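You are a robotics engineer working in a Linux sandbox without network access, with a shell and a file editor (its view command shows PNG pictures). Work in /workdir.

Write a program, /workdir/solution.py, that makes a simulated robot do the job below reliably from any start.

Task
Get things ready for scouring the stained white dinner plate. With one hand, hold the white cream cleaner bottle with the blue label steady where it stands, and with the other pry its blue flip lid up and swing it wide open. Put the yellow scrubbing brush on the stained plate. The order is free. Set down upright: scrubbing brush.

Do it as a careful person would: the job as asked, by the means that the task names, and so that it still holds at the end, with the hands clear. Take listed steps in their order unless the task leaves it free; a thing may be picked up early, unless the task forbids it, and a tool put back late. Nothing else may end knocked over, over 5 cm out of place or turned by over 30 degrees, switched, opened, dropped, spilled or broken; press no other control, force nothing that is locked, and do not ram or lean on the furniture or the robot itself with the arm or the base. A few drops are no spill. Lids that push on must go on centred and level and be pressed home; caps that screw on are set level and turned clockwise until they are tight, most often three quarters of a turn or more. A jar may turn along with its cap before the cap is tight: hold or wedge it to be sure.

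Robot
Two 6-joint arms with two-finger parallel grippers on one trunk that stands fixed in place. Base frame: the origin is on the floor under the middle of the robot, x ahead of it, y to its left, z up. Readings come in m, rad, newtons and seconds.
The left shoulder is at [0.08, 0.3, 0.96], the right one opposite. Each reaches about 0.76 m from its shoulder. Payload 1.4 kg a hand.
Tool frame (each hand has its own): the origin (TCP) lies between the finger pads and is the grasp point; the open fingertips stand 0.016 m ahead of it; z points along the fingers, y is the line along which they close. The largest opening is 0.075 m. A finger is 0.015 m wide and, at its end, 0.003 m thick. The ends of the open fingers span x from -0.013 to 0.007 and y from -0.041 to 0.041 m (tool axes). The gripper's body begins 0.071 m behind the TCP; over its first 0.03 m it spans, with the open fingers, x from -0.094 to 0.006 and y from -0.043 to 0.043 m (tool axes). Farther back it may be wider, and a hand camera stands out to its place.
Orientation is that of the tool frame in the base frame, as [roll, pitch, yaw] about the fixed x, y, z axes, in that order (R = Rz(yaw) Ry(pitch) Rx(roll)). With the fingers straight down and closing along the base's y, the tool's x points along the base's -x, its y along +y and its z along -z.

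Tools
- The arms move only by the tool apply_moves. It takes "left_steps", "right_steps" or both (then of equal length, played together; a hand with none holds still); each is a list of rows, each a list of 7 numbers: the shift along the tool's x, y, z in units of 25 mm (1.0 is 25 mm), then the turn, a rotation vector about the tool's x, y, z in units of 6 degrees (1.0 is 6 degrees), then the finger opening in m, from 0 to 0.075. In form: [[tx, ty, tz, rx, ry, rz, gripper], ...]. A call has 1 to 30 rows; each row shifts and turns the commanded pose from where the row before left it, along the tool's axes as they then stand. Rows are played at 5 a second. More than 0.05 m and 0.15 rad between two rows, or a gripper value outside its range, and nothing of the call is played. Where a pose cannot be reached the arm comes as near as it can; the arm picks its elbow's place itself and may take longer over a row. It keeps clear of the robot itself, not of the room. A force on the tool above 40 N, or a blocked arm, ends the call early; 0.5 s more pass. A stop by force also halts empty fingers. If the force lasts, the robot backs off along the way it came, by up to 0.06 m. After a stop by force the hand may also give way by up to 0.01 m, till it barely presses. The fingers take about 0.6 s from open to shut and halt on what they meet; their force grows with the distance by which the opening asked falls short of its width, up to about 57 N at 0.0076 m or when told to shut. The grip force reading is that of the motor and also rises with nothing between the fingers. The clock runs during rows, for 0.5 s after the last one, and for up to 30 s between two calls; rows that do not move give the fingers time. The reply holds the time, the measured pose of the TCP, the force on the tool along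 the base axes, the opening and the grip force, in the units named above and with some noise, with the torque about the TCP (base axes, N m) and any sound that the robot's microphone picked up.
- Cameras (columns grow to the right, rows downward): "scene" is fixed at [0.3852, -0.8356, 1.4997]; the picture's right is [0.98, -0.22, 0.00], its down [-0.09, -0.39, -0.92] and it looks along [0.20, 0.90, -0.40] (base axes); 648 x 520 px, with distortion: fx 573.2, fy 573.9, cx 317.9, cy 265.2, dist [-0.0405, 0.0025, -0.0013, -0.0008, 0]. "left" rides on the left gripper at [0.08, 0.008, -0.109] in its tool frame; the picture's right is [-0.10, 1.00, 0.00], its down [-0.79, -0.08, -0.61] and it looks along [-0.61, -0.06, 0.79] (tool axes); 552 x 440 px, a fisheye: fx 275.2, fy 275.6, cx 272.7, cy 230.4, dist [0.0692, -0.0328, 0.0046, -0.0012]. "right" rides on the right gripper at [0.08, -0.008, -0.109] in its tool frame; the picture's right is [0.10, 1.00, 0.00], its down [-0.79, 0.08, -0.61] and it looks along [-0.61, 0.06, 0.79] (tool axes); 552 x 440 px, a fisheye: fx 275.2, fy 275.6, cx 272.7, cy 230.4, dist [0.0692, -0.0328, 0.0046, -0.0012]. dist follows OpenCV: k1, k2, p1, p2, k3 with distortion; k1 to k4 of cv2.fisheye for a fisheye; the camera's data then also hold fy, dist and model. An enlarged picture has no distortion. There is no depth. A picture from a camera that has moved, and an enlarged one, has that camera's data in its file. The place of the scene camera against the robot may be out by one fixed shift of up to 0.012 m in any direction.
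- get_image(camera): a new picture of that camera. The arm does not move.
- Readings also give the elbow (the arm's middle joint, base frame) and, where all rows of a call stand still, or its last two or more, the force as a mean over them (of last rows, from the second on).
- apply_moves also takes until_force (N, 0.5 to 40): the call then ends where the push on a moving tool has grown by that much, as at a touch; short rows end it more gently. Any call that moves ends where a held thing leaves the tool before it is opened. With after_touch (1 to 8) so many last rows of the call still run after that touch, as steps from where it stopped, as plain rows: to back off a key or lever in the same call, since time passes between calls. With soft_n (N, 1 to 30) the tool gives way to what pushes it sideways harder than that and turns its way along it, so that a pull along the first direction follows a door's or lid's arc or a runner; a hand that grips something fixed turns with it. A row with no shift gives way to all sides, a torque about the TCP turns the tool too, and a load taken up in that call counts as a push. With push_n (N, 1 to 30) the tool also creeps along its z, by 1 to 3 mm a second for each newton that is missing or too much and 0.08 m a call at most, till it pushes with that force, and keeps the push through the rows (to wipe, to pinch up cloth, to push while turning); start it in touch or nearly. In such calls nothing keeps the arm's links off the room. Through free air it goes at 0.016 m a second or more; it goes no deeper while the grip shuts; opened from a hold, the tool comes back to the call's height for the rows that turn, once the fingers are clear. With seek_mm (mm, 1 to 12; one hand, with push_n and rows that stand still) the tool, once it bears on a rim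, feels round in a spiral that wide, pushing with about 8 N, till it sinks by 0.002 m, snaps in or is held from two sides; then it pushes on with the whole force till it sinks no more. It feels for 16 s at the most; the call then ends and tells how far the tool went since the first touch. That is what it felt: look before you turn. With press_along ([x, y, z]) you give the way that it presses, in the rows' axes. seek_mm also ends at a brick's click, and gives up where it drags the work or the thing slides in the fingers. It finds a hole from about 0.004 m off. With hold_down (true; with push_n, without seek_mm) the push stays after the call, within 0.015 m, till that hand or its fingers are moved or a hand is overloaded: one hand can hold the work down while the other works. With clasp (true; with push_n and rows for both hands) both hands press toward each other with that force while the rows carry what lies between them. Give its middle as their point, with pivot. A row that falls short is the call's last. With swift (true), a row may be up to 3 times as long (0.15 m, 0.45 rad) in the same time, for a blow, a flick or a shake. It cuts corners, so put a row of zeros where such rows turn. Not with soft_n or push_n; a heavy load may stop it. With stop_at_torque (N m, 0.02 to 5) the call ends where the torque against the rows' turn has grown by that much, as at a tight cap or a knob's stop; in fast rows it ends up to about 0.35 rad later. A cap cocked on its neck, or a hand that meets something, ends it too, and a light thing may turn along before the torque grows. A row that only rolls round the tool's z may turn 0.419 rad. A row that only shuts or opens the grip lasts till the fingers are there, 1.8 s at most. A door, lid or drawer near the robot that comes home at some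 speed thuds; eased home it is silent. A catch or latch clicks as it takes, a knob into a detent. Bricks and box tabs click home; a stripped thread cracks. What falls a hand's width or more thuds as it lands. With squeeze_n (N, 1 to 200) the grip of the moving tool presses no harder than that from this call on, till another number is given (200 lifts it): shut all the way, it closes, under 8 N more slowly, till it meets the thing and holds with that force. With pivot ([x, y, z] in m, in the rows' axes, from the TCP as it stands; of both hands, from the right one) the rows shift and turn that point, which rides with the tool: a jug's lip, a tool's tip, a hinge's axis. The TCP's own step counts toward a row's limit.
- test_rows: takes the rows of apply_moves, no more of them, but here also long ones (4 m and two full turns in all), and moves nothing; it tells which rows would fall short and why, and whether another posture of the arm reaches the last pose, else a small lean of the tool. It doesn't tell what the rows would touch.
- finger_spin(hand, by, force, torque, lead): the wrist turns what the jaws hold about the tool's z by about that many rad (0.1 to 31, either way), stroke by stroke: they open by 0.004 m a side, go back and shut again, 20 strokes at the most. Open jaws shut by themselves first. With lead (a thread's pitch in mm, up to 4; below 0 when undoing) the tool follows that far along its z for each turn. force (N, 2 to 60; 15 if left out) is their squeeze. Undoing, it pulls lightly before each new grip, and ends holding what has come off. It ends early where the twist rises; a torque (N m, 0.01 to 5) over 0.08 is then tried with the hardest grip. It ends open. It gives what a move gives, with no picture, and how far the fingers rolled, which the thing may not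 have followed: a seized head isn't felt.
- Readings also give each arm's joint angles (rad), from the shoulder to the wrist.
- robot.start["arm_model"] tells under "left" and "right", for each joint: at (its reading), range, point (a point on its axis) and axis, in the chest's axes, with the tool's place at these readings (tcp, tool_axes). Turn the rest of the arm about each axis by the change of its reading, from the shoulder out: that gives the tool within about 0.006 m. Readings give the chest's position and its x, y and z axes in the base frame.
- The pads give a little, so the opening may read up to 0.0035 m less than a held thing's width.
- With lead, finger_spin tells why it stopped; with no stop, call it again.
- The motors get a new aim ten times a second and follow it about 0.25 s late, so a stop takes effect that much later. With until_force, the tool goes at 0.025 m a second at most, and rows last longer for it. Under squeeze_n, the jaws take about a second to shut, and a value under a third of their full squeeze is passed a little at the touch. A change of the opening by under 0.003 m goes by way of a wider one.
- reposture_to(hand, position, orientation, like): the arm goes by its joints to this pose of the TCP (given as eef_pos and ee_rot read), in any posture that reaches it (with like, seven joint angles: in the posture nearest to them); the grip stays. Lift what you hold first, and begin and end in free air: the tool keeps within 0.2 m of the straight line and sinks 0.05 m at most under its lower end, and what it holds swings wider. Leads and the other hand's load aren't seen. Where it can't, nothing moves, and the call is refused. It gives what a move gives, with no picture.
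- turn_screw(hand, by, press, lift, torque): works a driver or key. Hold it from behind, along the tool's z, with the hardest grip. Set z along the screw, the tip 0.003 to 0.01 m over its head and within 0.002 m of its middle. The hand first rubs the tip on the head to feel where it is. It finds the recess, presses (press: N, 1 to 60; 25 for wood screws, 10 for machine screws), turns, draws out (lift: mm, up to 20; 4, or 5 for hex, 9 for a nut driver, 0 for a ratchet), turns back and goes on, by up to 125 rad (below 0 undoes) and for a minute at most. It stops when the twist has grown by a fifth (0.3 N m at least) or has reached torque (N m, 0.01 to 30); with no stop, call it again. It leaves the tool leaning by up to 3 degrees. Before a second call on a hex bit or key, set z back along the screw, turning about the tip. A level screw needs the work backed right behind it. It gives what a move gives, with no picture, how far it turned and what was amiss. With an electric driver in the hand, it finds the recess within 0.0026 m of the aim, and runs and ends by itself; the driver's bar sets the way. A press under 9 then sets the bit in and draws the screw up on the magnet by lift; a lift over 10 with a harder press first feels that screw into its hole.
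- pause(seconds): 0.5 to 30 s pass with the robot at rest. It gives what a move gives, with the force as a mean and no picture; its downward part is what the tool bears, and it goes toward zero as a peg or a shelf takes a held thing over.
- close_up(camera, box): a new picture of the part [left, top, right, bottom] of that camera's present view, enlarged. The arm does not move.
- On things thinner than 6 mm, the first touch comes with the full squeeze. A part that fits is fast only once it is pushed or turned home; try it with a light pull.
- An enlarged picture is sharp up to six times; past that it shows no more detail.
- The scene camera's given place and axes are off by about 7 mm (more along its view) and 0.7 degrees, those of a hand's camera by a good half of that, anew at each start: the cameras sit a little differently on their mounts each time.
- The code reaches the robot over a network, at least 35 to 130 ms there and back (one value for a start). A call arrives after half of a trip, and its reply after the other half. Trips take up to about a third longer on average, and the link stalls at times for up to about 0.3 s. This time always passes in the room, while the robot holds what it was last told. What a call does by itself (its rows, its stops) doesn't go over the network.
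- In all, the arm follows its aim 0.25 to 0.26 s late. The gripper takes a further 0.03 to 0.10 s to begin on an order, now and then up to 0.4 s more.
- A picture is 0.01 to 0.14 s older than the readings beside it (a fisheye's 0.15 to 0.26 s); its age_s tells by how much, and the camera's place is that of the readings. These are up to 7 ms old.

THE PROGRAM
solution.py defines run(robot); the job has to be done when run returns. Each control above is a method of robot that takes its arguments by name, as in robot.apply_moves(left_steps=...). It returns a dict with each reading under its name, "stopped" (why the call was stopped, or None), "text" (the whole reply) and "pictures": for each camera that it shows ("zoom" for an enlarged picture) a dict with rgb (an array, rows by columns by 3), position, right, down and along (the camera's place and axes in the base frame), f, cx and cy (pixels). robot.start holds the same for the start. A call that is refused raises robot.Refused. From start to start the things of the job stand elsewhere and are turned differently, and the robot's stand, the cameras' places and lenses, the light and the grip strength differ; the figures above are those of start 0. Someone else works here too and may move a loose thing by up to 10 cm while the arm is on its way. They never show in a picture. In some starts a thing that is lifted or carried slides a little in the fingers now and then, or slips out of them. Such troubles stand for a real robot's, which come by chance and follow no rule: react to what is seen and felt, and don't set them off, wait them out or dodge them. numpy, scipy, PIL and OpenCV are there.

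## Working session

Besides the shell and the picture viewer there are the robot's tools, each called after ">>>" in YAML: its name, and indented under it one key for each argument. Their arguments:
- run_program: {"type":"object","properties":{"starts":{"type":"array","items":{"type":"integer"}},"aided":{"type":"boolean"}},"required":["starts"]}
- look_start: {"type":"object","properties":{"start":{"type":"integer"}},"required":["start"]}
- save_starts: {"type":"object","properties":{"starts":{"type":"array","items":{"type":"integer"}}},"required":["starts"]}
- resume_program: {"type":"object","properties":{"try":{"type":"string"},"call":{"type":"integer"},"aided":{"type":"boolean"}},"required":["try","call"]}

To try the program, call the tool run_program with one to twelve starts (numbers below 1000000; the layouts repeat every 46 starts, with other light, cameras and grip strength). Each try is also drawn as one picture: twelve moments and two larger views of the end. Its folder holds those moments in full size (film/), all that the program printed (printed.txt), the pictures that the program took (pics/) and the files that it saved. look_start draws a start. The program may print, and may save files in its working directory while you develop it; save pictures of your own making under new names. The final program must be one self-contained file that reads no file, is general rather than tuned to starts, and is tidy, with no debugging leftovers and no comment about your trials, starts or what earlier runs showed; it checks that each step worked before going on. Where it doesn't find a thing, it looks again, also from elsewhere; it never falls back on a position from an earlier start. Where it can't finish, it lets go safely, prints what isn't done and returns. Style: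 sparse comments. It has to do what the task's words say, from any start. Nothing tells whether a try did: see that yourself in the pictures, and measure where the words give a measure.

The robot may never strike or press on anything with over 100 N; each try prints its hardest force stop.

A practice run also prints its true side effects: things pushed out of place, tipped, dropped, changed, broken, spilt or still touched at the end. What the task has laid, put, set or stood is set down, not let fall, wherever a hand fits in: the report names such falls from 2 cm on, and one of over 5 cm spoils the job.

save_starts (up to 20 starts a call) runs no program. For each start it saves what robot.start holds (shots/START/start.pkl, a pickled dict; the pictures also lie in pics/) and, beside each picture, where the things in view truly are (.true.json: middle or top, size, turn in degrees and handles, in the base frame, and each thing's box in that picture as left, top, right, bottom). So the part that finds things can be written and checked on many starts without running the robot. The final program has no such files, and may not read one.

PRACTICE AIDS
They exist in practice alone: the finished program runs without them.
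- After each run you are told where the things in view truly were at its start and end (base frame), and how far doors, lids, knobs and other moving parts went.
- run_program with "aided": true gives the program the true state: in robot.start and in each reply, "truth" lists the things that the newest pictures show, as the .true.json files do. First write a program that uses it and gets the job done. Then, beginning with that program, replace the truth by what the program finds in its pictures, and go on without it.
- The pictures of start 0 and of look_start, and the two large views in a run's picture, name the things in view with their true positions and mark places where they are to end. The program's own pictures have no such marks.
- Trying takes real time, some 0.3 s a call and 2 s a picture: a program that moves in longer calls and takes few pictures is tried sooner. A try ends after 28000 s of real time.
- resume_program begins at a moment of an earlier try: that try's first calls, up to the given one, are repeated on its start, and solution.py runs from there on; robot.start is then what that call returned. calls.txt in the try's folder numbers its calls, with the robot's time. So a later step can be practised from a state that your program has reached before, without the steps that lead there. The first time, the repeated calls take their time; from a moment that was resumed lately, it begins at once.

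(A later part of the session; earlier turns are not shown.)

>>> run_program:
  starts: [1498,1499,1500,1501,1502,1503,1504,1505,1506,1507,1508,1509]

```text
start 1498: the program ran to its end; ended at 485 s after 334 calls; force stops 0; side effects: none; picture: runs/094_start1498/film.png
truly, at the start (base frame, m): cream cleaner middle [0.584, 0.143, 1.003], turned 49.0 degrees; cream cleaner flip lid middle [0.584, 0.143, 1.11], turned to -0.0 degrees (shut 0.0, open 150.0); scrubbing brush middle [0.553, -0.143, 0.942], turned 103.0 degrees; dinner plate middle [0.82, -0.179, 0.912], turned -90.0 degrees; dishwasher start button middle [0.445, -0.26, 0.771], slid to -0.0 (shut 0.0, open 0.002); dishwasher power button middle [0.445, 0.08, 0.771], slid to -0.0 (shut 0.0, open 0.002); dishwasher program dial middle [0.436, 0.02, 0.777], turned to 0.0 degrees (shut 0.0, open 240.0)
truly, at the end (base frame, m): cream cleaner middle [0.584, 0.145, 1.003], turned 49.0 degrees; cream cleaner flip lid middle [0.554, 0.17, 1.115], turned to 145.9 degrees (shut 0.0, open 150.0); scrubbing brush middle [0.815, -0.176, 0.948], turned 7.0 degrees; dinner plate middle [0.82, -0.179, 0.912], turned -90.0 degrees; dishwasher start button middle [0.445, -0.26, 0.771], slid to -0.0 (shut 0.0, open 0.002)
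truly, parts that move: cream cleaner flip lid turns from 0 (shut) to 150 (open) degrees: -0 at the start, -0 to 145.9 on the way, 145.9 at the end; dishwasher start button slides from 0 (shut) to 2 (open) mm: -0 at the start, -0 to -0 on the way, -0 at the end; dishwasher power button slides from 0 (shut) to 2 (open) mm: -0 at the start, -0 to -0 on the way, -0 at the end; dishwasher program dial turns from 0 (shut) to 240 (open) degrees: 0 at the start, 0 to 0 on the way, 0 at the end; middle cupboard drawer slides from 0 (shut) to 473 (open) mm: 0 at the start, 0 to 0 on the way, 0 at the end; pull nozzle slides from 0 (shut) to 4 (open) mm: -0 at the start, -0 to -0 on the way, -0 at the end

start 1499: the program ran to its end; ended at 602 s after 426 calls; force stops 0; side effects: none; picture: runs/094_start1499/film.png
truly, at the start (base frame, m): cream cleaner middle [0.632, 0.268, 1.003], turned -62.0 degrees; cream cleaner flip lid middle [0.632, 0.268, 1.11], turned to -0.0 degrees (shut 0.0, open 150.0); scrubbing brush middle [0.573, -0.041, 0.942], turned -93.0 degrees; dinner plate middle [0.803, -0.082, 0.912], turned 86.0 degrees; dishwasher power button middle [0.445, 0.23, 0.771], slid to -0.0 (shut 0.0, open 0.002); dishwasher program dial middle [0.436, 0.17, 0.777], turned to 0.0 degrees (shut 0.0, open 240.0); dishwasher start button middle [0.445, -0.11, 0.771], slid to -0.0 (shut 0.0, open 0.002); middle cupboard drawer middle [0.656, -0.436, 0.771], slid to 0.0 (shut 0.0, open 0.473)
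truly, at the end (base frame, m): cream cleaner middle [0.628, 0.262, 1.003], turned -62.0 degrees; cream cleaner flip lid middle [0.662, 0.28, 1.115], turned to 145.5 degrees (shut 0.0, open 150.0); scrubbing brush middle [0.804, -0.077, 0.948], turned -162.0 degrees; dinner plate middle [0.803, -0.082, 0.912], turned 86.0 degrees; dishwasher power button middle [0.445, 0.23, 0.771], slid to -0.0 (shut 0.0, open 0.002); dishwasher program dial middle [0.436, 0.17, 0.777], turned to 0.0 degrees (shut 0.0, open 240.0)
truly, parts that move: cream cleaner flip lid turns from 0 (shut) to 150 (open) degrees: -0 at the start, -0 to 145.5 on the way, 145.5 at the end; dishwasher power button slides from 0 (shut) to 2 (open) mm: -0 at the start, -0 to -0 on the way, -0 at the end; dishwasher program dial turns from 0 (shut) to 240 (open) degrees: 0 at the start, 0 to 0 on the way, 0 at the end; dishwasher start button slides from 0 (shut) to 2 (open) mm: -0 at the start, -0 to -0 on the way, -0 at the end; middle cupboard drawer slides from 0 (shut) to 473 (open) mm: 0 at the start, 0 to 0 on the way, 0 at the end; pull nozzle slides from 0 (shut) to 4 (open) mm: -0 at the start, -0 to -0 on the way, -0 at the end
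the bottle is too far for the right hand

start 1500: the program ran to its end; ended at 389 s after 285 calls; force stops 0; side effects: none; picture: runs/094_start1500/film.png
truly, at the start (base frame, m): cream cleaner middle [0.527, 0.098, 1.003], turned -103.0 degrees; cream cleaner flip lid middle [0.527, 0.098, 1.11], turned to -0.0 degrees (shut 0.0, open 150.0); scrubbing brush middle [0.578, -0.107, 0.942], turned 13.0 degrees; dinner plate middle [0.82, -0.154, 0.912], turned -90.0 degrees; dishwasher start button middle [0.445, -0.26, 0.771], slid to -0.0 (shut 0.0, open 0.002); dishwasher power button middle [0.445, 0.08, 0.771], slid to -0.0 (shut 0.0, open 0.002); dishwasher program dial middle [0.436, 0.02, 0.777], turned to 0.0 degrees (shut 0.0, open 240.0)
truly, at the end (base frame, m): cream cleaner middle [0.527, 0.1, 1.003], turned -103.0 degrees; cream cleaner flip lid middle [0.565, 0.091, 1.115], turned to 144.5 degrees (shut 0.0, open 150.0); scrubbing brush middle [0.822, -0.15, 0.948], turned 11.0 degrees; dinner plate middle [0.822, -0.154, 0.912], turned -90.0 degrees; dishwasher start button middle [0.445, -0.26, 0.771], slid to -0.0 (shut 0.0, open 0.002)
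truly, parts that move: cream cleaner flip lid turns from 0 (shut) to 150 (open) degrees: -0 at the start, -0 to 144.5 on the way, 144.5 at the end; dishwasher start button slides from 0 (shut) to 2 (open) mm: -0 at the start, -0 to -0 on the way, -0 at the end; dishwasher power button slides from 0 (shut) to 2 (open) mm: -0 at the start, -0 to -0 on the way, -0 at the end; dishwasher program dial turns from 0 (shut) to 240 (open) degrees: 0 at the start, 0 to 0 on the way, 0 at the end
the right hand was stopped: stopped in row 2 (right hand): the held thing left the tool; the commanded pose is now the measured one
the right hand was stopped: stopped in row 1 (right hand): the held thing left the tool; the commanded pose is now the measured one

start 1501: the program ran to its end; ended at 433 s after 309 calls; force stops 0; side effects: none; picture: runs/094_start1501/film.png
truly, at the start (base frame, m): cream cleaner middle [0.519, 0.079, 1.003], turned -21.0 degrees; cream cleaner flip lid middle [0.519, 0.079, 1.11], turned to -0.0 degrees (shut 0.0, open 150.0); scrubbing brush middle [0.384, -0.188, 0.942], turned 170.0 degrees; dinner plate middle [0.659, -0.288, 0.912], turned -98.0 degrees; dishwasher power button middle [0.345, 0.18, 0.771], slid to -0.0 (shut 0.0, open 0.002); dishwasher program dial middle [0.336, 0.12, 0.777], turned to 0.0 degrees (shut 0.0, open 240.0); middle cupboard drawer middle [0.556, -0.486, 0.771], slid to 0.0 (shut 0.0, open 0.473); dishwasher start button middle [0.345, -0.16, 0.771], slid to -0.0 (shut 0.0, open 0.002); teaspoon middle [0.6, -0.65, 0.907], turned -90.0 degrees
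truly, at the end (base frame, m): cream cleaner middle [0.523, 0.08, 1.003], turned -21.0 degrees; cream cleaner flip lid middle [0.537, 0.117, 1.114], turned to 150.0 degrees (shut 0.0, open 150.0); scrubbing brush middle [0.66, -0.284, 0.948], turned -180.0 degrees; dinner plate middle [0.66, -0.288, 0.912], turned -98.0 degrees; dishwasher power button middle [0.345, 0.18, 0.771], slid to -0.0 (shut 0.0, open 0.002); dishwasher program dial middle [0.336, 0.12, 0.777], turned to 0.0 degrees (shut 0.0, open 240.0); dishwasher start button middle [0.345, -0.16, 0.771], slid to -0.0 (shut 0.0, open 0.002)
truly, parts that move: cream cleaner flip lid turns from 0 (shut) to 150 (open) degrees: -0 at the start, -0 to 150 on the way, 150 at the end; dishwasher power button slides from 0 (shut) to 2 (open) mm: -0 at the start, -0 to -0 on the way, -0 at the end; dishwasher program dial turns from 0 (shut) to 240 (open) degrees: 0 at the start, 0 to 0 on the way, 0 at the end; middle cupboard drawer slides from 0 (shut) to 473 (open) mm: 0 at the start, 0 to 0 on the way, 0 at the end; dishwasher start button slides from 0 (shut) to 2 (open) mm: -0 at the start, -0 to -0 on the way, -0 at the end

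start 1502: the program ran to its end; ended at 243 s after 172 calls; force stops 0; side effects: none; picture: runs/094_start1502/film.png
truly, at the start (base frame, m): cream cleaner middle [0.504, 0.098, 1.003], turned -3.0 degrees; cream cleaner flip lid middle [0.504, 0.098, 1.11], turned to -0.0 degrees (shut 0.0, open 150.0); scrubbing brush middle [0.496, -0.088, 0.942], turned -3.0 degrees; dinner plate middle [0.742, -0.131, 0.912], turned 86.0 degrees; dishwasher power button middle [0.395, 0.28, 0.771], slid to -0.0 (shut 0.0, open 0.002); dishwasher program dial middle [0.386, 0.22, 0.777], turned to 0.0 degrees (shut 0.0, open 240.0); dishwasher start button middle [0.395, -0.06, 0.771], slid to -0.0 (shut 0.0, open 0.002); middle cupboard drawer middle [0.606, -0.386, 0.771], slid to 0.0 (shut 0.0, open 0.473); teaspoon middle [0.65, -0.55, 0.907], turned -90.0 degrees
truly, at the end (base frame, m): cream cleaner middle [0.502, 0.098, 1.003], turned -4.0 degrees; cream cleaner flip lid middle [0.505, 0.138, 1.114], turned to 150.0 degrees (shut 0.0, open 150.0); scrubbing brush middle [0.748, -0.132, 0.948], turned 17.0 degrees; dinner plate middle [0.744, -0.131, 0.912], turned 86.0 degrees; dishwasher program dial middle [0.386, 0.22, 0.777], turned to 0.0 degrees (shut 0.0, open 240.0)
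truly, parts that move: cream cleaner flip lid turns from 0 (shut) to 150 (open) degrees: -0 at the start, -0 to 150 on the way, 150 at the end; dishwasher power button slides from 0 (shut) to 2 (open) mm: -0 at the start, -0 to -0 on the way, -0 at the end; dishwasher program dial turns from 0 (shut) to 240 (open) degrees: 0 at the start, 0 to 0 on the way, 0 at the end; dishwasher start button slides from 0 (shut) to 2 (open) mm: -0 at the start, -0 to -0 on the way, -0 at the end; middle cupboard drawer slides from 0 (shut) to 473 (open) mm: 0 at the start, 0 to 0 on the way, 0 at the end

start 1503: the program ran to its end; ended at 314 s after 222 calls; force stops 0; side effects: none; picture: runs/094_start1503/film.png
truly, at the start (base frame, m): cream cleaner middle [0.538, 0.247, 1.003], turned 39.0 degrees; cream cleaner flip lid middle [0.538, 0.247, 1.11], turned to -0.0 degrees (shut 0.0, open 150.0); scrubbing brush middle [0.518, -0.011, 0.942], turned 85.0 degrees; dinner plate middle [0.754, -0.149, 0.912], turned -87.0 degrees; dishwasher start button middle [0.395, -0.21, 0.771], slid to -0.0 (shut 0.0, open 0.002); dishwasher power button middle [0.395, 0.13, 0.771], slid to -0.0 (shut 0.0, open 0.002); dishwasher program dial middle [0.386, 0.07, 0.777], turned to 0.0 degrees (shut 0.0, open 240.0); middle cupboard drawer middle [0.606, -0.536, 0.771], slid to 0.0 (shut 0.0, open 0.473)
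truly, at the end (base frame, m): cream cleaner middle [0.538, 0.247, 1.003], turned 39.0 degrees; cream cleaner flip lid middle [0.513, 0.277, 1.114], turned to 150.0 degrees (shut 0.0, open 150.0); scrubbing brush middle [0.752, -0.153, 0.948], turned 10.0 degrees; dinner plate middle [0.754, -0.149, 0.912], turned -87.0 degrees; dishwasher start button middle [0.395, -0.21, 0.771], slid to -0.0 (shut 0.0, open 0.002)
truly, parts that move: cream cleaner flip lid turns from 0 (shut) to 150 (open) degrees: -0 at the start, -0 to 150 on the way, 150 at the end; dishwasher start button slides from 0 (shut) to 2 (open) mm: -0 at the start, -0 to -0 on the way, -0 at the end; dishwasher power button slides from 0 (shut) to 2 (open) mm: -0 at the start, -0 to -0 on the way, -0 at the end; dishwasher program dial turns from 0 (shut) to 240 (open) degrees: 0 at the start, 0 to 0 on the way, 0 at the end; middle cupboard drawer slides from 0 (shut) to 473 (open) mm: 0 at the start, 0 to 0 on the way, 0 at the end; pull nozzle slides from 0 (shut) to 4 (open) mm: -0 at the start, -0 to -0 on the way, -0 at the end
the right hand does not see the brush where it was

start 1504: the program ran to its end; ended at 320 s after 213 calls; force stops 0; side effects: none; picture: runs/094_start1504/film.png
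truly, at the start (base frame, m): cream cleaner middle [0.491, 0.045, 1.003], turned 126.0 degrees; cream cleaner flip lid middle [0.491, 0.045, 1.11], turned to -0.0 degrees (shut 0.0, open 150.0); scrubbing brush middle [0.476, -0.276, 0.942], turned 121.0 degrees; dinner plate middle [0.755, -0.283, 0.912], turned -111.0 degrees; dishwasher start button middle [0.445, -0.26, 0.771], slid to -0.0 (shut 0.0, open 0.002); dishwasher power button middle [0.445, 0.08, 0.771], slid to -0.0 (shut 0.0, open 0.002); dishwasher program dial middle [0.436, 0.02, 0.777], turned to 0.0 degrees (shut 0.0, open 240.0)
truly, at the end (base frame, m): cream cleaner middle [0.491, 0.042, 1.003], turned 125.0 degrees; cream cleaner flip lid middle [0.458, 0.019, 1.114], turned to 150.0 degrees (shut 0.0, open 150.0); scrubbing brush middle [0.75, -0.28, 0.948], turned -177.0 degrees; dinner plate middle [0.755, -0.283, 0.912], turned -111.0 degrees; dishwasher start button middle [0.445, -0.26, 0.771], slid to -0.0 (shut 0.0, open 0.002)
truly, parts that move: cream cleaner flip lid turns from 0 (shut) to 150 (open) degrees: -0 at the start, -0 to 150 on the way, 150 at the end; dishwasher start button slides from 0 (shut) to 2 (open) mm: -0 at the start, -0 to -0 on the way, -0 at the end; dishwasher power button slides from 0 (shut) to 2 (open) mm: -0 at the start, -0 to -0 on the way, -0 at the end; dishwasher program dial turns from 0 (shut) to 240 (open) degrees: 0 at the start, 0 to 0 on the way, 0 at the end; middle cupboard drawer slides from 0 (shut) to 473 (open) mm: 0 at the start, 0 to 0 on the way, 0 at the end

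start 1505: the program ran to its end; ended at 320 s after 219 calls; force stops 0; side effects: none; picture: runs/094_start1505/film.png
truly, at the start (base frame, m): cream cleaner middle [0.526, 0.284, 1.003], turned -25.0 degrees; cream cleaner flip lid middle [0.526, 0.284, 1.11], turned to -0.0 degrees (shut 0.0, open 150.0); scrubbing brush middle [0.506, -0.146, 0.942], turned 130.0 degrees; dinner plate middle [0.752, -0.087, 0.912], turned 87.0 degrees; dishwasher power button middle [0.395, 0.28, 0.771], slid to -0.0 (shut 0.0, open 0.002); dishwasher program dial middle [0.386, 0.22, 0.777], turned to 0.0 degrees (shut 0.0, open 240.0); dishwasher start button middle [0.395, -0.06, 0.771], slid to -0.0 (shut 0.0, open 0.002); middle cupboard drawer middle [0.606, -0.386, 0.771], slid to 0.0 (shut 0.0, open 0.473); teaspoon middle [0.65, -0.55, 0.907], turned -90.0 degrees
truly, at the end (base frame, m): cream cleaner middle [0.525, 0.284, 1.003], turned -24.0 degrees; cream cleaner flip lid middle [0.541, 0.319, 1.115], turned to 145.9 degrees (shut 0.0, open 150.0); scrubbing brush middle [0.751, -0.079, 0.948], turned -166.0 degrees; dinner plate middle [0.754, -0.086, 0.912], turned 86.0 degrees; dishwasher program dial middle [0.386, 0.22, 0.777], turned to 0.0 degrees (shut 0.0, open 240.0)
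truly, parts that move: cream cleaner flip lid turns from 0 (shut) to 150 (open) degrees: -0 at the start, -0 to 145.9 on the way, 145.9 at the end; dishwasher power button slides from 0 (shut) to 2 (open) mm: -0 at the start, -0 to -0 on the way, -0 at the end; dishwasher program dial turns from 0 (shut) to 240 (open) degrees: 0 at the start, 0 to 0 on the way, 0 at the end; dishwasher start button slides from 0 (shut) to 2 (open) mm: -0 at the start, -0 to -0 on the way, -0 at the end; middle cupboard drawer slides from 0 (shut) to 473 (open) mm: 0 at the start, 0 to 0 on the way, 0 at the end; pull nozzle slides from 0 (shut) to 4 (open) mm: -0 at the start, -0 to -0 on the way, -0 at the end

start 1506: the program ran to its end; ended at 427 s after 301 calls; force stops 0; side effects: none; picture: runs/094_start1506/film.png
truly, at the start (base frame, m): cream cleaner middle [0.588, 0.036, 1.003], turned -30.0 degrees; cream cleaner flip lid middle [0.588, 0.036, 1.11], turned to -0.0 degrees (shut 0.0, open 150.0); scrubbing brush middle [0.582, -0.19, 0.942], turned -98.0 degrees; dinner plate middle [0.77, -0.17, 0.912], turned -90.0 degrees; dishwasher power button middle [0.445, 0.23, 0.771], slid to -0.0 (shut 0.0, open 0.002); dishwasher program dial middle [0.436, 0.17, 0.777], turned to 0.0 degrees (shut 0.0, open 240.0); dishwasher start button middle [0.445, -0.11, 0.771], slid to -0.0 (shut 0.0, open 0.002); middle cupboard drawer middle [0.656, -0.436, 0.771], slid to 0.0 (shut 0.0, open 0.473)
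truly, at the end (base frame, m): cream cleaner middle [0.589, 0.034, 1.003], turned -30.0 degrees; cream cleaner flip lid middle [0.609, 0.067, 1.115], turned to 146.2 degrees (shut 0.0, open 150.0); scrubbing brush middle [0.765, -0.173, 0.948], turned -171.0 degrees; dinner plate middle [0.77, -0.17, 0.912], turned -90.0 degrees; dishwasher program dial middle [0.436, 0.17, 0.777], turned to 0.0 degrees (shut 0.0, open 240.0)
truly, parts that move: cream cleaner flip lid turns from 0 (shut) to 150 (open) degrees: -0 at the start, -0 to 146.2 on the way, 146.2 at the end; dishwasher power button slides from 0 (shut) to 2 (open) mm: -0 at the start, -0 to -0 on the way, -0 at the end; dishwasher program dial turns from 0 (shut) to 240 (open) degrees: 0 at the start, 0 to 0 on the way, 0 at the end; dishwasher start button slides from 0 (shut) to 2 (open) mm: -0 at the start, -0 to -0 on the way, -0 at the end; middle cupboard drawer slides from 0 (shut) to 473 (open) mm: 0 at the start, 0 to 0 on the way, 0 at the end
the brush has been moved

start 1507: the program ran to its end; ended at 471 s after 334 calls; force stops 0; side effects: none; picture: runs/094_start1507/film.png
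truly, at the start (base frame, m): cream cleaner middle [0.616, -0.005, 1.003], turned -10.0 degrees; cream cleaner flip lid middle [0.616, -0.005, 1.11], turned to -0.0 degrees (shut 0.0, open 150.0); scrubbing brush middle [0.49, -0.231, 0.942], turned -72.0 degrees; dinner plate middle [0.77, -0.293, 0.912], turned -90.0 degrees; dishwasher power button middle [0.395, 0.18, 0.771], slid to -0.0 (shut 0.0, open 0.002); dishwasher start button middle [0.395, -0.16, 0.771], slid to -0.0 (shut 0.0, open 0.002); dishwasher program dial middle [0.386, 0.12, 0.777], turned to 0.0 degrees (shut 0.0, open 240.0); middle cupboard drawer middle [0.606, -0.486, 0.771], slid to 0.0 (shut 0.0, open 0.473)
truly, at the end (base frame, m): cream cleaner middle [0.617, -0.006, 1.003], turned -1.0 degrees; cream cleaner flip lid middle [0.617, 0.034, 1.114], turned to 150.0 degrees (shut 0.0, open 150.0); scrubbing brush middle [0.766, -0.29, 0.948], turned 1.0 degrees; dinner plate middle [0.77, -0.293, 0.912], turned -90.0 degrees; dishwasher start button middle [0.395, -0.16, 0.771], slid to -0.0 (shut 0.0, open 0.002); dishwasher program dial middle [0.386, 0.12, 0.777], turned to 0.0 degrees (shut 0.0, open 240.0)
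truly, parts that move: cream cleaner flip lid turns from 0 (shut) to 150 (open) degrees: -0 at the start, -0 to 150 on the way, 150 at the end; dishwasher power button slides from 0 (shut) to 2 (open) mm: -0 at the start, -0 to -0 on the way, -0 at the end; dishwasher start button slides from 0 (shut) to 2 (open) mm: -0 at the start, -0 to -0 on the way, -0 at the end; dishwasher program dial turns from 0 (shut) to 240 (open) degrees: 0 at the start, 0 to 0 on the way, 0 at the end; middle cupboard drawer slides from 0 (shut) to 473 (open) mm: 0 at the start, 0 to 0 on the way, 0 at the end
the left hand was stopped: stopped in row 3 (left hand): the held thing left the tool; the commanded pose is now the measured one
the right hand was stopped: stopped in row 1 (right hand): the held thing left the tool; the commanded pose is now the measured one

start 1508: the program ran to its end; ended at 332 s after 225 calls; force stops 0; side effects: none; picture: runs/094_start1508/film.png
truly, at the start (base frame, m): cream cleaner middle [0.588, 0.171, 1.003], turned 68.0 degrees; cream cleaner flip lid middle [0.588, 0.171, 1.11], turned to -0.0 degrees (shut 0.0, open 150.0); scrubbing brush middle [0.454, -0.001, 0.942], turned 24.0 degrees; dinner plate middle [0.77, -0.006, 0.912], turned -90.0 degrees; dishwasher power button middle [0.395, 0.23, 0.771], slid to -0.0 (shut 0.0, open 0.002); dishwasher program dial middle [0.386, 0.17, 0.777], turned to 0.0 degrees (shut 0.0, open 240.0); dishwasher start button middle [0.395, -0.11, 0.771], slid to -0.0 (shut 0.0, open 0.002); middle cupboard drawer middle [0.606, -0.436, 0.771], slid to 0.0 (shut 0.0, open 0.473)
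truly, at the end (base frame, m): cream cleaner middle [0.59, 0.167, 1.003], turned 68.0 degrees; cream cleaner flip lid middle [0.554, 0.182, 1.114], turned to 150.0 degrees (shut 0.0, open 150.0); scrubbing brush middle [0.767, -0.007, 0.948], turned 22.0 degrees; dinner plate middle [0.768, -0.007, 0.912], turned -90.0 degrees; dishwasher program dial middle [0.386, 0.17, 0.777], turned to 0.0 degrees (shut 0.0, open 240.0); dishwasher start button middle [0.395, -0.11, 0.771], slid to -0.0 (shut 0.0, open 0.002)
truly, parts that move: cream cleaner flip lid turns from 0 (shut) to 150 (open) degrees: -0 at the start, -0 to 150 on the way, 150 at the end; dishwasher power button slides from 0 (shut) to 2 (open) mm: -0 at the start, -0 to -0 on the way, -0 at the end; dishwasher program dial turns from 0 (shut) to 240 (open) degrees: 0 at the start, 0 to 0 on the way, 0 at the end; dishwasher start button slides from 0 (shut) to 2 (open) mm: -0 at the start, -0 to -0 on the way, -0 at the end; middle cupboard drawer slides from 0 (shut) to 473 (open) mm: 0 at the start, 0 to 0 on the way, 0 at the end

start 1509: the program ran to its end; ended at 423 s after 294 calls; force stops 0; side effects: none; picture: runs/094_start1509/film.png
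truly, at the start (base frame, m): cream cleaner middle [0.491, -0.065, 1.003], turned 23.0 degrees; cream cleaner flip lid middle [0.491, -0.065, 1.11], turned to -0.0 degrees (shut 0.0, open 150.0); scrubbing brush middle [0.586, -0.299, 0.942], turned 88.0 degrees; dinner plate middle [0.786, -0.266, 0.912], turned -177.0 degrees; dishwasher power button middle [0.445, 0.23, 0.771], slid to -0.0 (shut 0.0, open 0.002); dishwasher program dial middle [0.436, 0.17, 0.777], turned to 0.0 degrees (shut 0.0, open 240.0); dishwasher start button middle [0.445, -0.11, 0.771], slid to -0.0 (shut 0.0, open 0.002); middle cupboard drawer middle [0.656, -0.436, 0.771], slid to 0.0 (shut 0.0, open 0.473)
truly, at the end (base frame, m): cream cleaner middle [0.492, -0.059, 1.003], turned 24.0 degrees; cream cleaner flip lid middle [0.477, -0.023, 1.114], turned to 150.0 degrees (shut 0.0, open 150.0); scrubbing brush middle [0.781, -0.268, 0.948], turned 3.0 degrees; dinner plate middle [0.786, -0.266, 0.912], turned -177.0 degrees; dishwasher program dial middle [0.436, 0.17, 0.777], turned to 0.0 degrees (shut 0.0, open 240.0)
truly, parts that move: cream cleaner flip lid turns from 0 (shut) to 150 (open) degrees: -0 at the start, -0 to 150 on the way, 150 at the end; dishwasher power button slides from 0 (shut) to 2 (open) mm: -0 at the start, -0 to -0 on the way, -0 at the end; dishwasher program dial turns from 0 (shut) to 240 (open) degrees: 0 at the start, 0 to 0 on the way, 0 at the end; dishwasher start button slides from 0 (shut) to 2 (open) mm: -0 at the start, -0 to -0 on the way, -0 at the end; middle cupboard drawer slides from 0 (shut) to 473 (open) mm: 0 at the start, 0 to 0 on the way, 0 at the end
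the right hand does not see the brush where it was
```

>>> run_program:
  starts: [1510,1511,1512,1513,1514,1515,1516,1517,1518,1519,1520,1521]

```text
start 1510: the program ran to its end; ended at 444 s after 315 calls; force stops 0; side effects: none; picture: runs/095_start1510/film.png
truly, at the start (base frame, m): cream cleaner middle [0.627, 0.216, 1.003], turned 0.0 degrees; cream cleaner flip lid middle [0.627, 0.216, 1.11], turned to -0.0 degrees (shut 0.0, open 150.0); scrubbing brush middle [0.476, 0.078, 0.942], turned -124.0 degrees; dinner plate middle [0.752, 0.024, 0.912], turned 169.0 degrees; dishwasher power button middle [0.445, 0.28, 0.771], slid to -0.0 (shut 0.0, open 0.002); dishwasher program dial middle [0.436, 0.22, 0.777], turned to 0.0 degrees (shut 0.0, open 240.0); dishwasher start button middle [0.445, -0.06, 0.771], slid to -0.0 (shut 0.0, open 0.002); middle cupboard drawer middle [0.656, -0.386, 0.771], slid to 0.0 (shut 0.0, open 0.473)
truly, at the end (base frame, m): cream cleaner middle [0.608, 0.202, 1.003], turned 15.0 degrees; cream cleaner flip lid middle [0.598, 0.24, 1.114], turned to 150.0 degrees (shut 0.0, open 150.0); scrubbing brush middle [0.748, 0.027, 0.948], turned -19.0 degrees; dinner plate middle [0.752, 0.024, 0.912], turned 169.0 degrees; dishwasher program dial middle [0.436, 0.22, 0.777], turned to 0.0 degrees (shut 0.0, open 240.0)
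truly, parts that move: cream cleaner flip lid turns from 0 (shut) to 150 (open) degrees: -0 at the start, -0 to 150 on the way, 150 at the end; dishwasher power button slides from 0 (shut) to 2 (open) mm: -0 at the start, -0 to -0 on the way, -0 at the end; dishwasher program dial turns from 0 (shut) to 240 (open) degrees: 0 at the start, 0 to 0 on the way, 0 at the end; dishwasher start button slides from 0 (shut) to 2 (open) mm: -0 at the start, -0 to -0 on the way, -0 at the end; middle cupboard drawer slides from 0 (shut) to 473 (open) mm: 0 at the start, 0 to 0 on the way, 0 at the end

start 1511: the program ran to its end; ended at 274 s after 197 calls; force stops 0; side effects: none; picture: runs/095_start1511/film.png
truly, at the start (base frame, m): cream cleaner middle [0.433, 0.152, 1.003], turned 60.0 degrees; cream cleaner flip lid middle [0.433, 0.152, 1.11], turned to -0.0 degrees (shut 0.0, open 150.0); scrubbing brush middle [0.548, -0.142, 0.942], turned -105.0 degrees; dinner plate middle [0.77, -0.187, 0.912], turned -90.0 degrees; dishwasher power button middle [0.395, 0.28, 0.771], slid to -0.0 (shut 0.0, open 0.002); dishwasher program dial middle [0.386, 0.22, 0.777], turned to 0.0 degrees (shut 0.0, open 240.0); dishwasher start button middle [0.395, -0.06, 0.771], slid to -0.0 (shut 0.0, open 0.002); middle cupboard drawer middle [0.606, -0.386, 0.771], slid to 0.0 (shut 0.0, open 0.473); teaspoon middle [0.65, -0.55, 0.907], turned -90.0 degrees
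truly, at the end (base frame, m): cream cleaner middle [0.436, 0.152, 1.003], turned 61.0 degrees; cream cleaner flip lid middle [0.402, 0.171, 1.114], turned to 150.0 degrees (shut 0.0, open 150.0); scrubbing brush middle [0.761, -0.188, 0.948], turned -171.0 degrees; dinner plate middle [0.767, -0.187, 0.912], turned -90.0 degrees; dishwasher program dial middle [0.386, 0.22, 0.777], turned to 0.0 degrees (shut 0.0, open 240.0)
truly, parts that move: cream cleaner flip lid turns from 0 (shut) to 150 (open) degrees: -0 at the start, -0 to 150 on the way, 150 at the end; dishwasher power button slides from 0 (shut) to 2 (open) mm: -0 at the start, -0 to -0 on the way, -0 at the end; dishwasher program dial turns from 0 (shut) to 240 (open) degrees: 0 at the start, 0 to 0 on the way, 0 at the end; dishwasher start button slides from 0 (shut) to 2 (open) mm: -0 at the start, -0 to -0 on the way, -0 at the end; middle cupboard drawer slides from 0 (shut) to 473 (open) mm: 0 at the start, 0 to 0 on the way, 0 at the end

start 1512: the program ran to its end; ended at 352 s after 238 calls; force stops 0; side effects: none; picture: runs/095_start1512/film.png
truly, at the start (base frame, m): cream cleaner middle [0.533, 0.294, 1.003], turned -53.0 degrees; cream cleaner flip lid middle [0.533, 0.294, 1.11], turned to -0.0 degrees (shut 0.0, open 150.0); scrubbing brush middle [0.532, 0.098, 0.942], turned -137.0 degrees; dinner plate middle [0.718, -0.17, 0.912], turned -179.0 degrees; dishwasher power button middle [0.395, 0.18, 0.771], slid to -0.0 (shut 0.0, open 0.002); dishwasher start button middle [0.395, -0.16, 0.771], slid to -0.0 (shut 0.0, open 0.002); dishwasher program dial middle [0.386, 0.12, 0.777], turned to 0.0 degrees (shut 0.0, open 240.0); middle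 cupboard drawer middle [0.606, -0.486, 0.771], slid to 0.0 (shut 0.0, open 0.473)
truly, at the end (base frame, m): cream cleaner middle [0.532, 0.293, 1.003], turned -54.0 degrees; cream cleaner flip lid middle [0.564, 0.316, 1.114], turned to 148.0 degrees (shut 0.0, open 150.0); scrubbing brush middle [0.715, -0.17, 0.948], turned -172.0 degrees; dinner plate middle [0.718, -0.17, 0.912], turned -179.0 degrees; dishwasher power button middle [0.395, 0.18, 0.771], slid to -0.0 (shut 0.0, open 0.002); dishwasher start button middle [0.395, -0.16, 0.771], slid to -0.0 (shut 0.0, open 0.002); dishwasher program dial middle [0.386, 0.12, 0.777], turned to 0.0 degrees (shut 0.0, open 240.0)
truly, parts that move: cream cleaner flip lid turns from 0 (shut) to 150 (open) degrees: -0 at the start, -0 to 148 on the way, 148 at the end; dishwasher power button slides from 0 (shut) to 2 (open) mm: -0 at the start, -0 to -0 on the way, -0 at the end; dishwasher start button slides from 0 (shut) to 2 (open) mm: -0 at the start, -0 to -0 on the way, -0 at the end; dishwasher program dial turns from 0 (shut) to 240 (open) degrees: 0 at the start, 0 to 0 on the way, 0 at the end; middle cupboard drawer slides from 0 (shut) to 473 (open) mm: 0 at the start, 0 to 0 on the way, 0 at the end; pull nozzle slides from 0 (shut) to 4 (open) mm: -0 at the start, -0 to -0 on the way, -0 at the end
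the right hand was stopped: stopped in row 3 (right hand): the held thing left the tool; the commanded pose is now the measured one

start 1513: the program ran to its end; ended at 438 s after 353 calls; force stops 0; side effects: none; picture: runs/095_start1513/film.png
truly, at the start (base frame, m): cream cleaner middle [0.603, 0.122, 1.003], turned 45.0 degrees; cream cleaner flip lid middle [0.603, 0.122, 1.11], turned to -0.0 degrees (shut 0.0, open 150.0); scrubbing brush middle [0.612, -0.19, 0.942], turned 96.0 degrees; dinner plate middle [0.81, -0.154, 0.912], turned 90.0 degrees; dishwasher start button middle [0.445, -0.26, 0.771], slid to -0.0 (shut 0.0, open 0.002); dishwasher power button middle [0.445, 0.08, 0.771], slid to -0.0 (shut 0.0, open 0.002); dishwasher program dial middle [0.436, 0.02, 0.777], turned to 0.0 degrees (shut 0.0, open 240.0)
truly, at the end (base frame, m): cream cleaner middle [0.603, 0.124, 1.003], turned 46.0 degrees; cream cleaner flip lid middle [0.575, 0.151, 1.114], turned to 150.0 degrees (shut 0.0, open 150.0); scrubbing brush middle [0.82, -0.154, 0.948], turned 12.0 degrees; dinner plate middle [0.814, -0.153, 0.912], turned 90.0 degrees; dishwasher start button middle [0.445, -0.26, 0.771], slid to -0.0 (shut 0.0, open 0.002)
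truly, parts that move: cream cleaner flip lid turns from 0 (shut) to 150 (open) degrees: -0 at the start, -0 to 150 on the way, 150 at the end; dishwasher start button slides from 0 (shut) to 2 (open) mm: -0 at the start, -0 to -0 on the way, -0 at the end; dishwasher power button slides from 0 (shut) to 2 (open) mm: -0 at the start, -0 to -0 on the way, -0 at the end; dishwasher program dial turns from 0 (shut) to 240 (open) degrees: 0 at the start, 0 to 0 on the way, 0 at the end; middle cupboard drawer slides from 0 (shut) to 473 (open) mm: 0 at the start, 0 to 0 on the way, 0 at the end; pull nozzle slides from 0 (shut) to 4 (open) mm: -0 at the start, -0 to -0 on the way, -0 at the end

start 1514: the program ran to its end; ended at 306 s after 202 calls; force stops 0; side effects: none; picture: runs/095_start1514/film.png
truly, at the start (base frame, m): cream cleaner middle [0.64, -0.118, 1.003], turned -47.0 degrees; cream cleaner flip lid middle [0.64, -0.118, 1.11], turned to -0.0 degrees (shut 0.0, open 150.0); scrubbing brush middle [0.471, -0.336, 0.942], turned 32.0 degrees; dinner plate middle [0.622, -0.609, 0.912], turned -135.0 degrees; dishwasher program dial middle [0.464, -0.223, 0.777], turned to 0.0 degrees (shut 0.0, open 240.0); dishwasher start button middle [0.272, -0.428, 0.771], slid to -0.0 (shut 0.0, open 0.002); dishwasher power button middle [0.512, -0.187, 0.771], slid to -0.0 (shut 0.0, open 0.002)
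truly, at the end (base frame, m): cream cleaner middle [0.64, -0.12, 1.003], turned -47.0 degrees; cream cleaner flip lid middle [0.669, -0.093, 1.114], turned to 150.0 degrees (shut 0.0, open 150.0); scrubbing brush middle [0.626, -0.618, 0.948], turned -29.0 degrees; dinner plate middle [0.624, -0.61, 0.912], turned -135.0 degrees; dishwasher program dial middle [0.464, -0.223, 0.777], turned to 0.0 degrees (shut 0.0, open 240.0)
truly, parts that move: cream cleaner flip lid turns from 0 (shut) to 150 (open) degrees: -0 at the start, -0 to 150 on the way, 150 at the end; dishwasher program dial turns from 0 (shut) to 240 (open) degrees: 0 at the start, 0 to 0 on the way, 0 at the end; dishwasher start button slides from 0 (shut) to 2 (open) mm: -0 at the start, -0 to -0 on the way, -0 at the end; dishwasher power button slides from 0 (shut) to 2 (open) mm: -0 at the start, -0 to -0 on the way, -0 at the end; pull nozzle slides from 0 (shut) to 4 (open) mm: -0 at the start, -0 to -0 on the way, -0 at the end

start 1515: the program ran to its end; ended at 389 s after 277 calls; force stops 0; side effects: none; picture: runs/095_start1515/film.png
truly, at the start (base frame, m): cream cleaner middle [0.589, 0.181, 1.003], turned 14.0 degrees; cream cleaner flip lid middle [0.589, 0.181, 1.11], turned to -0.0 degrees (shut 0.0, open 150.0); scrubbing brush middle [0.499, -0.225, 0.942], turned 55.0 degrees; dinner plate middle [0.783, -0.22, 0.912], turned -90.0 degrees; dishwasher power button middle [0.445, 0.18, 0.771], slid to -0.0 (shut 0.0, open 0.002); dishwasher start button middle [0.445, -0.16, 0.771], slid to -0.0 (shut 0.0, open 0.002); dishwasher program dial middle [0.436, 0.12, 0.777], turned to 0.0 degrees (shut 0.0, open 240.0); middle cupboard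 drawer middle [0.656, -0.486, 0.771], slid to 0.0 (shut 0.0, open 0.473)
truly, at the end (base frame, m): cream cleaner middle [0.589, 0.181, 1.003], turned 16.0 degrees; cream cleaner flip lid middle [0.578, 0.219, 1.114], turned to 150.0 degrees (shut 0.0, open 150.0); scrubbing brush middle [0.783, -0.221, 0.948], turned 8.0 degrees; dinner plate middle [0.783, -0.22, 0.912], turned -90.0 degrees; dishwasher start button middle [0.445, -0.16, 0.771], slid to -0.0 (shut 0.0, open 0.002)
truly, parts that move: cream cleaner flip lid turns from 0 (shut) to 150 (open) degrees: -0 at the start, -0 to 150 on the way, 150 at the end; dishwasher power button slides from 0 (shut) to 2 (open) mm: -0 at the start, -0 to -0 on the way, -0 at the end; dishwasher start button slides from 0 (shut) to 2 (open) mm: -0 at the start, -0 to -0 on the way, -0 at the end; dishwasher program dial turns from 0 (shut) to 240 (open) degrees: 0 at the start, 0 to 0 on the way, 0 at the end; middle cupboard drawer slides from 0 (shut) to 473 (open) mm: 0 at the start, 0 to 0 on the way, 0 at the end; pull nozzle slides from 0 (shut) to 4 (open) mm: -0 at the start, -0 to -0 on the way, -0 at the end
the right hand was stopped: stopped in row 2 (right hand): the held thing left the tool; the commanded pose is now the measured one

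start 1516: the program ran to its end; ended at 376 s after 265 calls; force stops 0; side effects: none; picture: runs/095_start1516/film.png
truly, at the start (base frame, m): cream cleaner middle [0.512, 0.142, 1.003], turned -109.0 degrees; cream cleaner flip lid middle [0.512, 0.142, 1.11], turned to -0.0 degrees (shut 0.0, open 150.0); scrubbing brush middle [0.547, -0.193, 0.942], turned -100.0 degrees; dinner plate middle [0.798, -0.33, 0.912], turned -1.0 degrees; dishwasher start button middle [0.445, -0.36, 0.771], slid to -0.0 (shut 0.0, open 0.002); dishwasher program dial middle [0.436, -0.08, 0.777], turned to 0.0 degrees (shut 0.0, open 240.0); dishwasher power button middle [0.445, -0.02, 0.771], slid to -0.0 (shut 0.0, open 0.002); dishwasher tablet middle [0.679, 0.553, 0.903], turned -126.0 degrees; striped dishcloth middle [0.764, 0.484, 0.922], its own corners [[0.76, 0.403, 0.913], [0.758, 0.405, 0.91], [0.763, 0.402, 0.924], [0.762, 0.402, 0.918]], 27% lying open; washing-up liquid bottle middle [0.804, 0.394, 0.966], turned -135.0 degrees; checked tea towel middle [0.799, 0.454, 0.903], its own corners [[0.82, 0.303, 0.899], [0.819, 0.305, 0.896], [0.821, 0.3, 0.926], [0.821, 0.298, 0.921]], 27% lying open; dishwasher tablet middle [0.705, 0.604, 0.904], turned -126.0 degrees; bottle cap middle [0.806, 0.394, 1.019], turned -135.0 degrees; pull nozzle middle [0.806, 0.394, 1.037], slid to -0.0 (shut 0.0, open 0.004)
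truly, at the end (base frame, m): cream cleaner middle [0.513, 0.144, 1.003], turned -109.0 degrees; cream cleaner flip lid middle [0.55, 0.131, 1.114], turned to 150.0 degrees (shut 0.0, open 150.0); scrubbing brush middle [0.802, -0.331, 0.948], turned 174.0 degrees; dinner plate middle [0.799, -0.33, 0.912], turned -1.0 degrees; dishwasher start button middle [0.445, -0.36, 0.771], slid to -0.0 (shut 0.0, open 0.002)
truly, parts that move: cream cleaner flip lid turns from 0 (shut) to 150 (open) degrees: -0 at the start, -0 to 150 on the way, 150 at the end; dishwasher start button slides from 0 (shut) to 2 (open) mm: -0 at the start, -0 to -0 on the way, -0 at the end; dishwasher program dial turns from 0 (shut) to 240 (open) degrees: 0 at the start, 0 to 0 on the way, 0 at the end; dishwasher power button slides from 0 (shut) to 2 (open) mm: -0 at the start, -0 to -0 on the way, -0 at the end; pull nozzle slides from 0 (shut) to 4 (open) mm: -0 at the start, -0 to -0 on the way, -0 at the end
the right hand was stopped: stopped in row 2 (right hand): the held thing left the tool; the commanded pose is now the measured one

start 1517: the program ran to its end; ended at 538 s after 382 calls; force stops 0; side effects: none; picture: runs/095_start1517/film.png
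truly, at the start (base frame, m): cream cleaner middle [0.553, 0.063, 1.003], turned 147.0 degrees; cream cleaner flip lid middle [0.553, 0.063, 1.11], turned to -0.0 degrees (shut 0.0, open 150.0); scrubbing brush middle [0.561, -0.247, 0.942], turned 151.0 degrees; dinner plate middle [0.811, -0.17, 0.912], turned -90.0 degrees; dishwasher power button middle [0.495, 0.23, 0.771], slid to -0.0 (shut 0.0, open 0.002); dishwasher program dial middle [0.486, 0.17, 0.777], turned to 0.0 degrees (shut 0.0, open 240.0); dishwasher start button middle [0.495, -0.11, 0.771], slid to -0.0 (shut 0.0, open 0.002); middle cupboard drawer middle [0.706, -0.436, 0.771], slid to 0.0 (shut 0.0, open 0.473)
truly, at the end (base frame, m): cream cleaner middle [0.556, 0.066, 1.003], turned 147.0 degrees; cream cleaner flip lid middle [0.534, 0.032, 1.114], turned to 150.0 degrees (shut 0.0, open 150.0); scrubbing brush middle [0.816, -0.167, 0.948], turned -174.0 degrees; dinner plate middle [0.814, -0.169, 0.912], turned -90.0 degrees
truly, parts that move: cream cleaner flip lid turns from 0 (shut) to 150 (open) degrees: -0 at the start, -0 to 150 on the way, 150 at the end; dishwasher power button slides from 0 (shut) to 2 (open) mm: -0 at the start, -0 to -0 on the way, -0 at the end; dishwasher program dial turns from 0 (shut) to 240 (open) degrees: 0 at the start, 0 to 0 on the way, 0 at the end; dishwasher start button slides from 0 (shut) to 2 (open) mm: -0 at the start, -0 to -0 on the way, -0 at the end; middle cupboard drawer slides from 0 (shut) to 473 (open) mm: 0 at the start, 0 to 0 on the way, 0 at the end
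the right hand was stopped: stopped in row 2 (right hand): the held thing left the tool; the commanded pose is now the measured one

start 1518: the program ran to its end; ended at 268 s after 189 calls; force stops 0; side effects: none; picture: runs/095_start1518/film.png
truly, at the start (base frame, m): cream cleaner middle [0.458, 0.198, 1.003], turned -83.0 degrees; cream cleaner flip lid middle [0.458, 0.198, 1.11], turned to -0.0 degrees (shut 0.0, open 150.0); scrubbing brush middle [0.485, -0.124, 0.942], turned 72.0 degrees; dinner plate middle [0.725, -0.1, 0.912], turned 107.0 degrees; dishwasher power button middle [0.395, 0.28, 0.771], slid to -0.0 (shut 0.0, open 0.002); dishwasher program dial middle [0.386, 0.22, 0.777], turned to 0.0 degrees (shut 0.0, open 240.0); dishwasher start button middle [0.395, -0.06, 0.771], slid to -0.0 (shut 0.0, open 0.002); middle cupboard drawer middle [0.606, -0.386, 0.771], slid to 0.0 (shut 0.0, open 0.473); teaspoon middle [0.65, -0.55, 0.907], turned -90.0 degrees
truly, at the end (base frame, m): cream cleaner middle [0.458, 0.197, 1.003], turned -83.0 degrees; cream cleaner flip lid middle [0.497, 0.201, 1.114], turned to 147.1 degrees (shut 0.0, open 150.0); scrubbing brush middle [0.721, -0.101, 0.948], turned 17.0 degrees; dinner plate middle [0.725, -0.1, 0.912], turned 108.0 degrees; dishwasher program dial middle [0.386, 0.22, 0.777], turned to 0.0 degrees (shut 0.0, open 240.0)
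truly, parts that move: cream cleaner flip lid turns from 0 (shut) to 150 (open) degrees: -0 at the start, -0 to 147.1 on the way, 147.1 at the end; dishwasher power button slides from 0 (shut) to 2 (open) mm: -0 at the start, -0 to -0 on the way, -0 at the end; dishwasher program dial turns from 0 (shut) to 240 (open) degrees: 0 at the start, 0 to 0 on the way, 0 at the end; dishwasher start button slides from 0 (shut) to 2 (open) mm: -0 at the start, -0 to -0 on the way, -0 at the end; middle cupboard drawer slides from 0 (shut) to 473 (open) mm: 0 at the start, 0 to 0 on the way, 0 at the end
the brush has been moved

start 1519: the program ran to its end; ended at 330 s after 231 calls; force stops 0; side effects: none; picture: runs/095_start1519/film.png
truly, at the start (base frame, m): cream cleaner middle [0.497, 0.098, 1.003], turned 26.0 degrees; cream cleaner flip lid middle [0.497, 0.098, 1.11], turned to -0.0 degrees (shut 0.0, open 150.0); scrubbing brush middle [0.562, -0.091, 0.942], turned 33.0 degrees; dinner plate middle [0.82, -0.229, 0.912], turned -90.0 degrees; dishwasher start button middle [0.445, -0.26, 0.771], slid to -0.0 (shut 0.0, open 0.002); dishwasher power button middle [0.445, 0.08, 0.771], slid to -0.0 (shut 0.0, open 0.002); dishwasher program dial middle [0.436, 0.02, 0.777], turned to 0.0 degrees (shut 0.0, open 240.0)
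truly, at the end (base frame, m): cream cleaner middle [0.497, 0.105, 1.003], turned 27.0 degrees; cream cleaner flip lid middle [0.48, 0.139, 1.116], turned to 143.1 degrees (shut 0.0, open 150.0); scrubbing brush middle [0.821, -0.235, 0.948], turned 3.0 degrees; dinner plate middle [0.82, -0.229, 0.912], turned -90.0 degrees; dishwasher start button middle [0.445, -0.26, 0.771], slid to -0.0 (shut 0.0, open 0.002)
truly, parts that move: cream cleaner flip lid turns from 0 (shut) to 150 (open) degrees: -0 at the start, -0 to 143.1 on the way, 143.1 at the end; dishwasher start button slides from 0 (shut) to 2 (open) mm: -0 at the start, -0 to -0 on the way, -0 at the end; dishwasher power button slides from 0 (shut) to 2 (open) mm: -0 at the start, -0 to -0 on the way, -0 at the end; dishwasher program dial turns from 0 (shut) to 240 (open) degrees: 0 at the start, 0 to 0 on the way, 0 at the end

start 1520: the program ran to its end; ended at 311 s after 220 calls; force stops 0; side effects: none; picture: runs/095_start1520/film.png
truly, at the start (base frame, m): cream cleaner middle [0.592, 0.163, 1.003], turned 71.0 degrees; cream cleaner flip lid middle [0.592, 0.163, 1.11], turned to -0.0 degrees (shut 0.0, open 150.0); scrubbing brush middle [0.549, -0.143, 0.942], turned -46.0 degrees; dinner plate middle [0.823, -0.181, 0.912], turned -78.0 degrees; dishwasher start button middle [0.495, -0.21, 0.771], slid to -0.0 (shut 0.0, open 0.002); dishwasher power button middle [0.495, 0.13, 0.771], slid to -0.0 (shut 0.0, open 0.002); dishwasher program dial middle [0.486, 0.07, 0.777], turned to 0.0 degrees (shut 0.0, open 240.0); middle cupboard drawer middle [0.706, -0.536, 0.771], slid to 0.0 (shut 0.0, open 0.473)
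truly, at the end (base frame, m): cream cleaner middle [0.593, 0.165, 1.003], turned 71.0 degrees; cream cleaner flip lid middle [0.555, 0.177, 1.114], turned to 150.0 degrees (shut 0.0, open 150.0); scrubbing brush middle [0.826, -0.184, 0.948], turned 6.0 degrees; dinner plate middle [0.823, -0.181, 0.912], turned -78.0 degrees; dishwasher start button middle [0.495, -0.21, 0.771], slid to -0.0 (shut 0.0, open 0.002)
truly, parts that move: cream cleaner flip lid turns from 0 (shut) to 150 (open) degrees: -0 at the start, -0 to 150 on the way, 150 at the end; dishwasher start button slides from 0 (shut) to 2 (open) mm: -0 at the start, -0 to -0 on the way, -0 at the end; dishwasher power button slides from 0 (shut) to 2 (open) mm: -0 at the start, -0 to -0 on the way, -0 at the end; dishwasher program dial turns from 0 (shut) to 240 (open) degrees: 0 at the start, 0 to 0 on the way, 0 at the end; middle cupboard drawer slides from 0 (shut) to 473 (open) mm: 0 at the start, 0 to 0 on the way, 0 at the end

start 1521: the program ran to its end; ended at 324 s after 229 calls; force stops 0; side effects: none; picture: runs/095_start1521/film.png
truly, at the start (base frame, m): cream cleaner middle [0.498, 0.051, 1.003], turned 23.0 degrees; cream cleaner flip lid middle [0.498, 0.051, 1.11], turned to -0.0 degrees (shut 0.0, open 150.0); scrubbing brush middle [0.434, -0.127, 0.942], turned -58.0 degrees; dinner plate middle [0.72, -0.077, 0.912], turned -90.0 degrees; dishwasher power button middle [0.345, 0.18, 0.771], slid to -0.0 (shut 0.0, open 0.002); dishwasher program dial middle [0.336, 0.12, 0.777], turned to 0.0 degrees (shut 0.0, open 240.0); dishwasher start button middle [0.345, -0.16, 0.771], slid to -0.0 (shut 0.0, open 0.002); middle cupboard drawer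 middle [0.556, -0.486, 0.771], slid to 0.0 (shut 0.0, open 0.473); teaspoon middle [0.6, -0.65, 0.907], turned -90.0 degrees
truly, at the end (base frame, m): cream cleaner middle [0.499, 0.052, 1.003], turned 22.0 degrees; cream cleaner flip lid middle [0.484, 0.089, 1.114], turned to 150.0 degrees (shut 0.0, open 150.0); scrubbing brush middle [0.721, -0.076, 0.948], turned 18.0 degrees; dinner plate middle [0.722, -0.076, 0.912], turned -90.0 degrees; dishwasher power button middle [0.345, 0.18, 0.771], slid to -0.0 (shut 0.0, open 0.002); dishwasher start button middle [0.345, -0.16, 0.771], slid to -0.0 (shut 0.0, open 0.002); dishwasher program dial middle [0.336, 0.12, 0.777], turned to 0.0 degrees (shut 0.0, open 240.0)
truly, parts that move: cream cleaner flip lid turns from 0 (shut) to 150 (open) degrees: -0 at the start, -0 to 150 on the way, 150 at the end; dishwasher power button slides from 0 (shut) to 2 (open) mm: -0 at the start, -0 to -0 on the way, -0 at the end; dishwasher program dial turns from 0 (shut) to 240 (open) degrees: 0 at the start, 0 to 0 on the way, 0 at the end; dishwasher start button slides from 0 (shut) to 2 (open) mm: -0 at the start, -0 to -0 on the way, -0 at the end; middle cupboard drawer slides from 0 (shut) to 473 (open) mm: 0 at the start, 0 to 0 on the way, 0 at the end
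```

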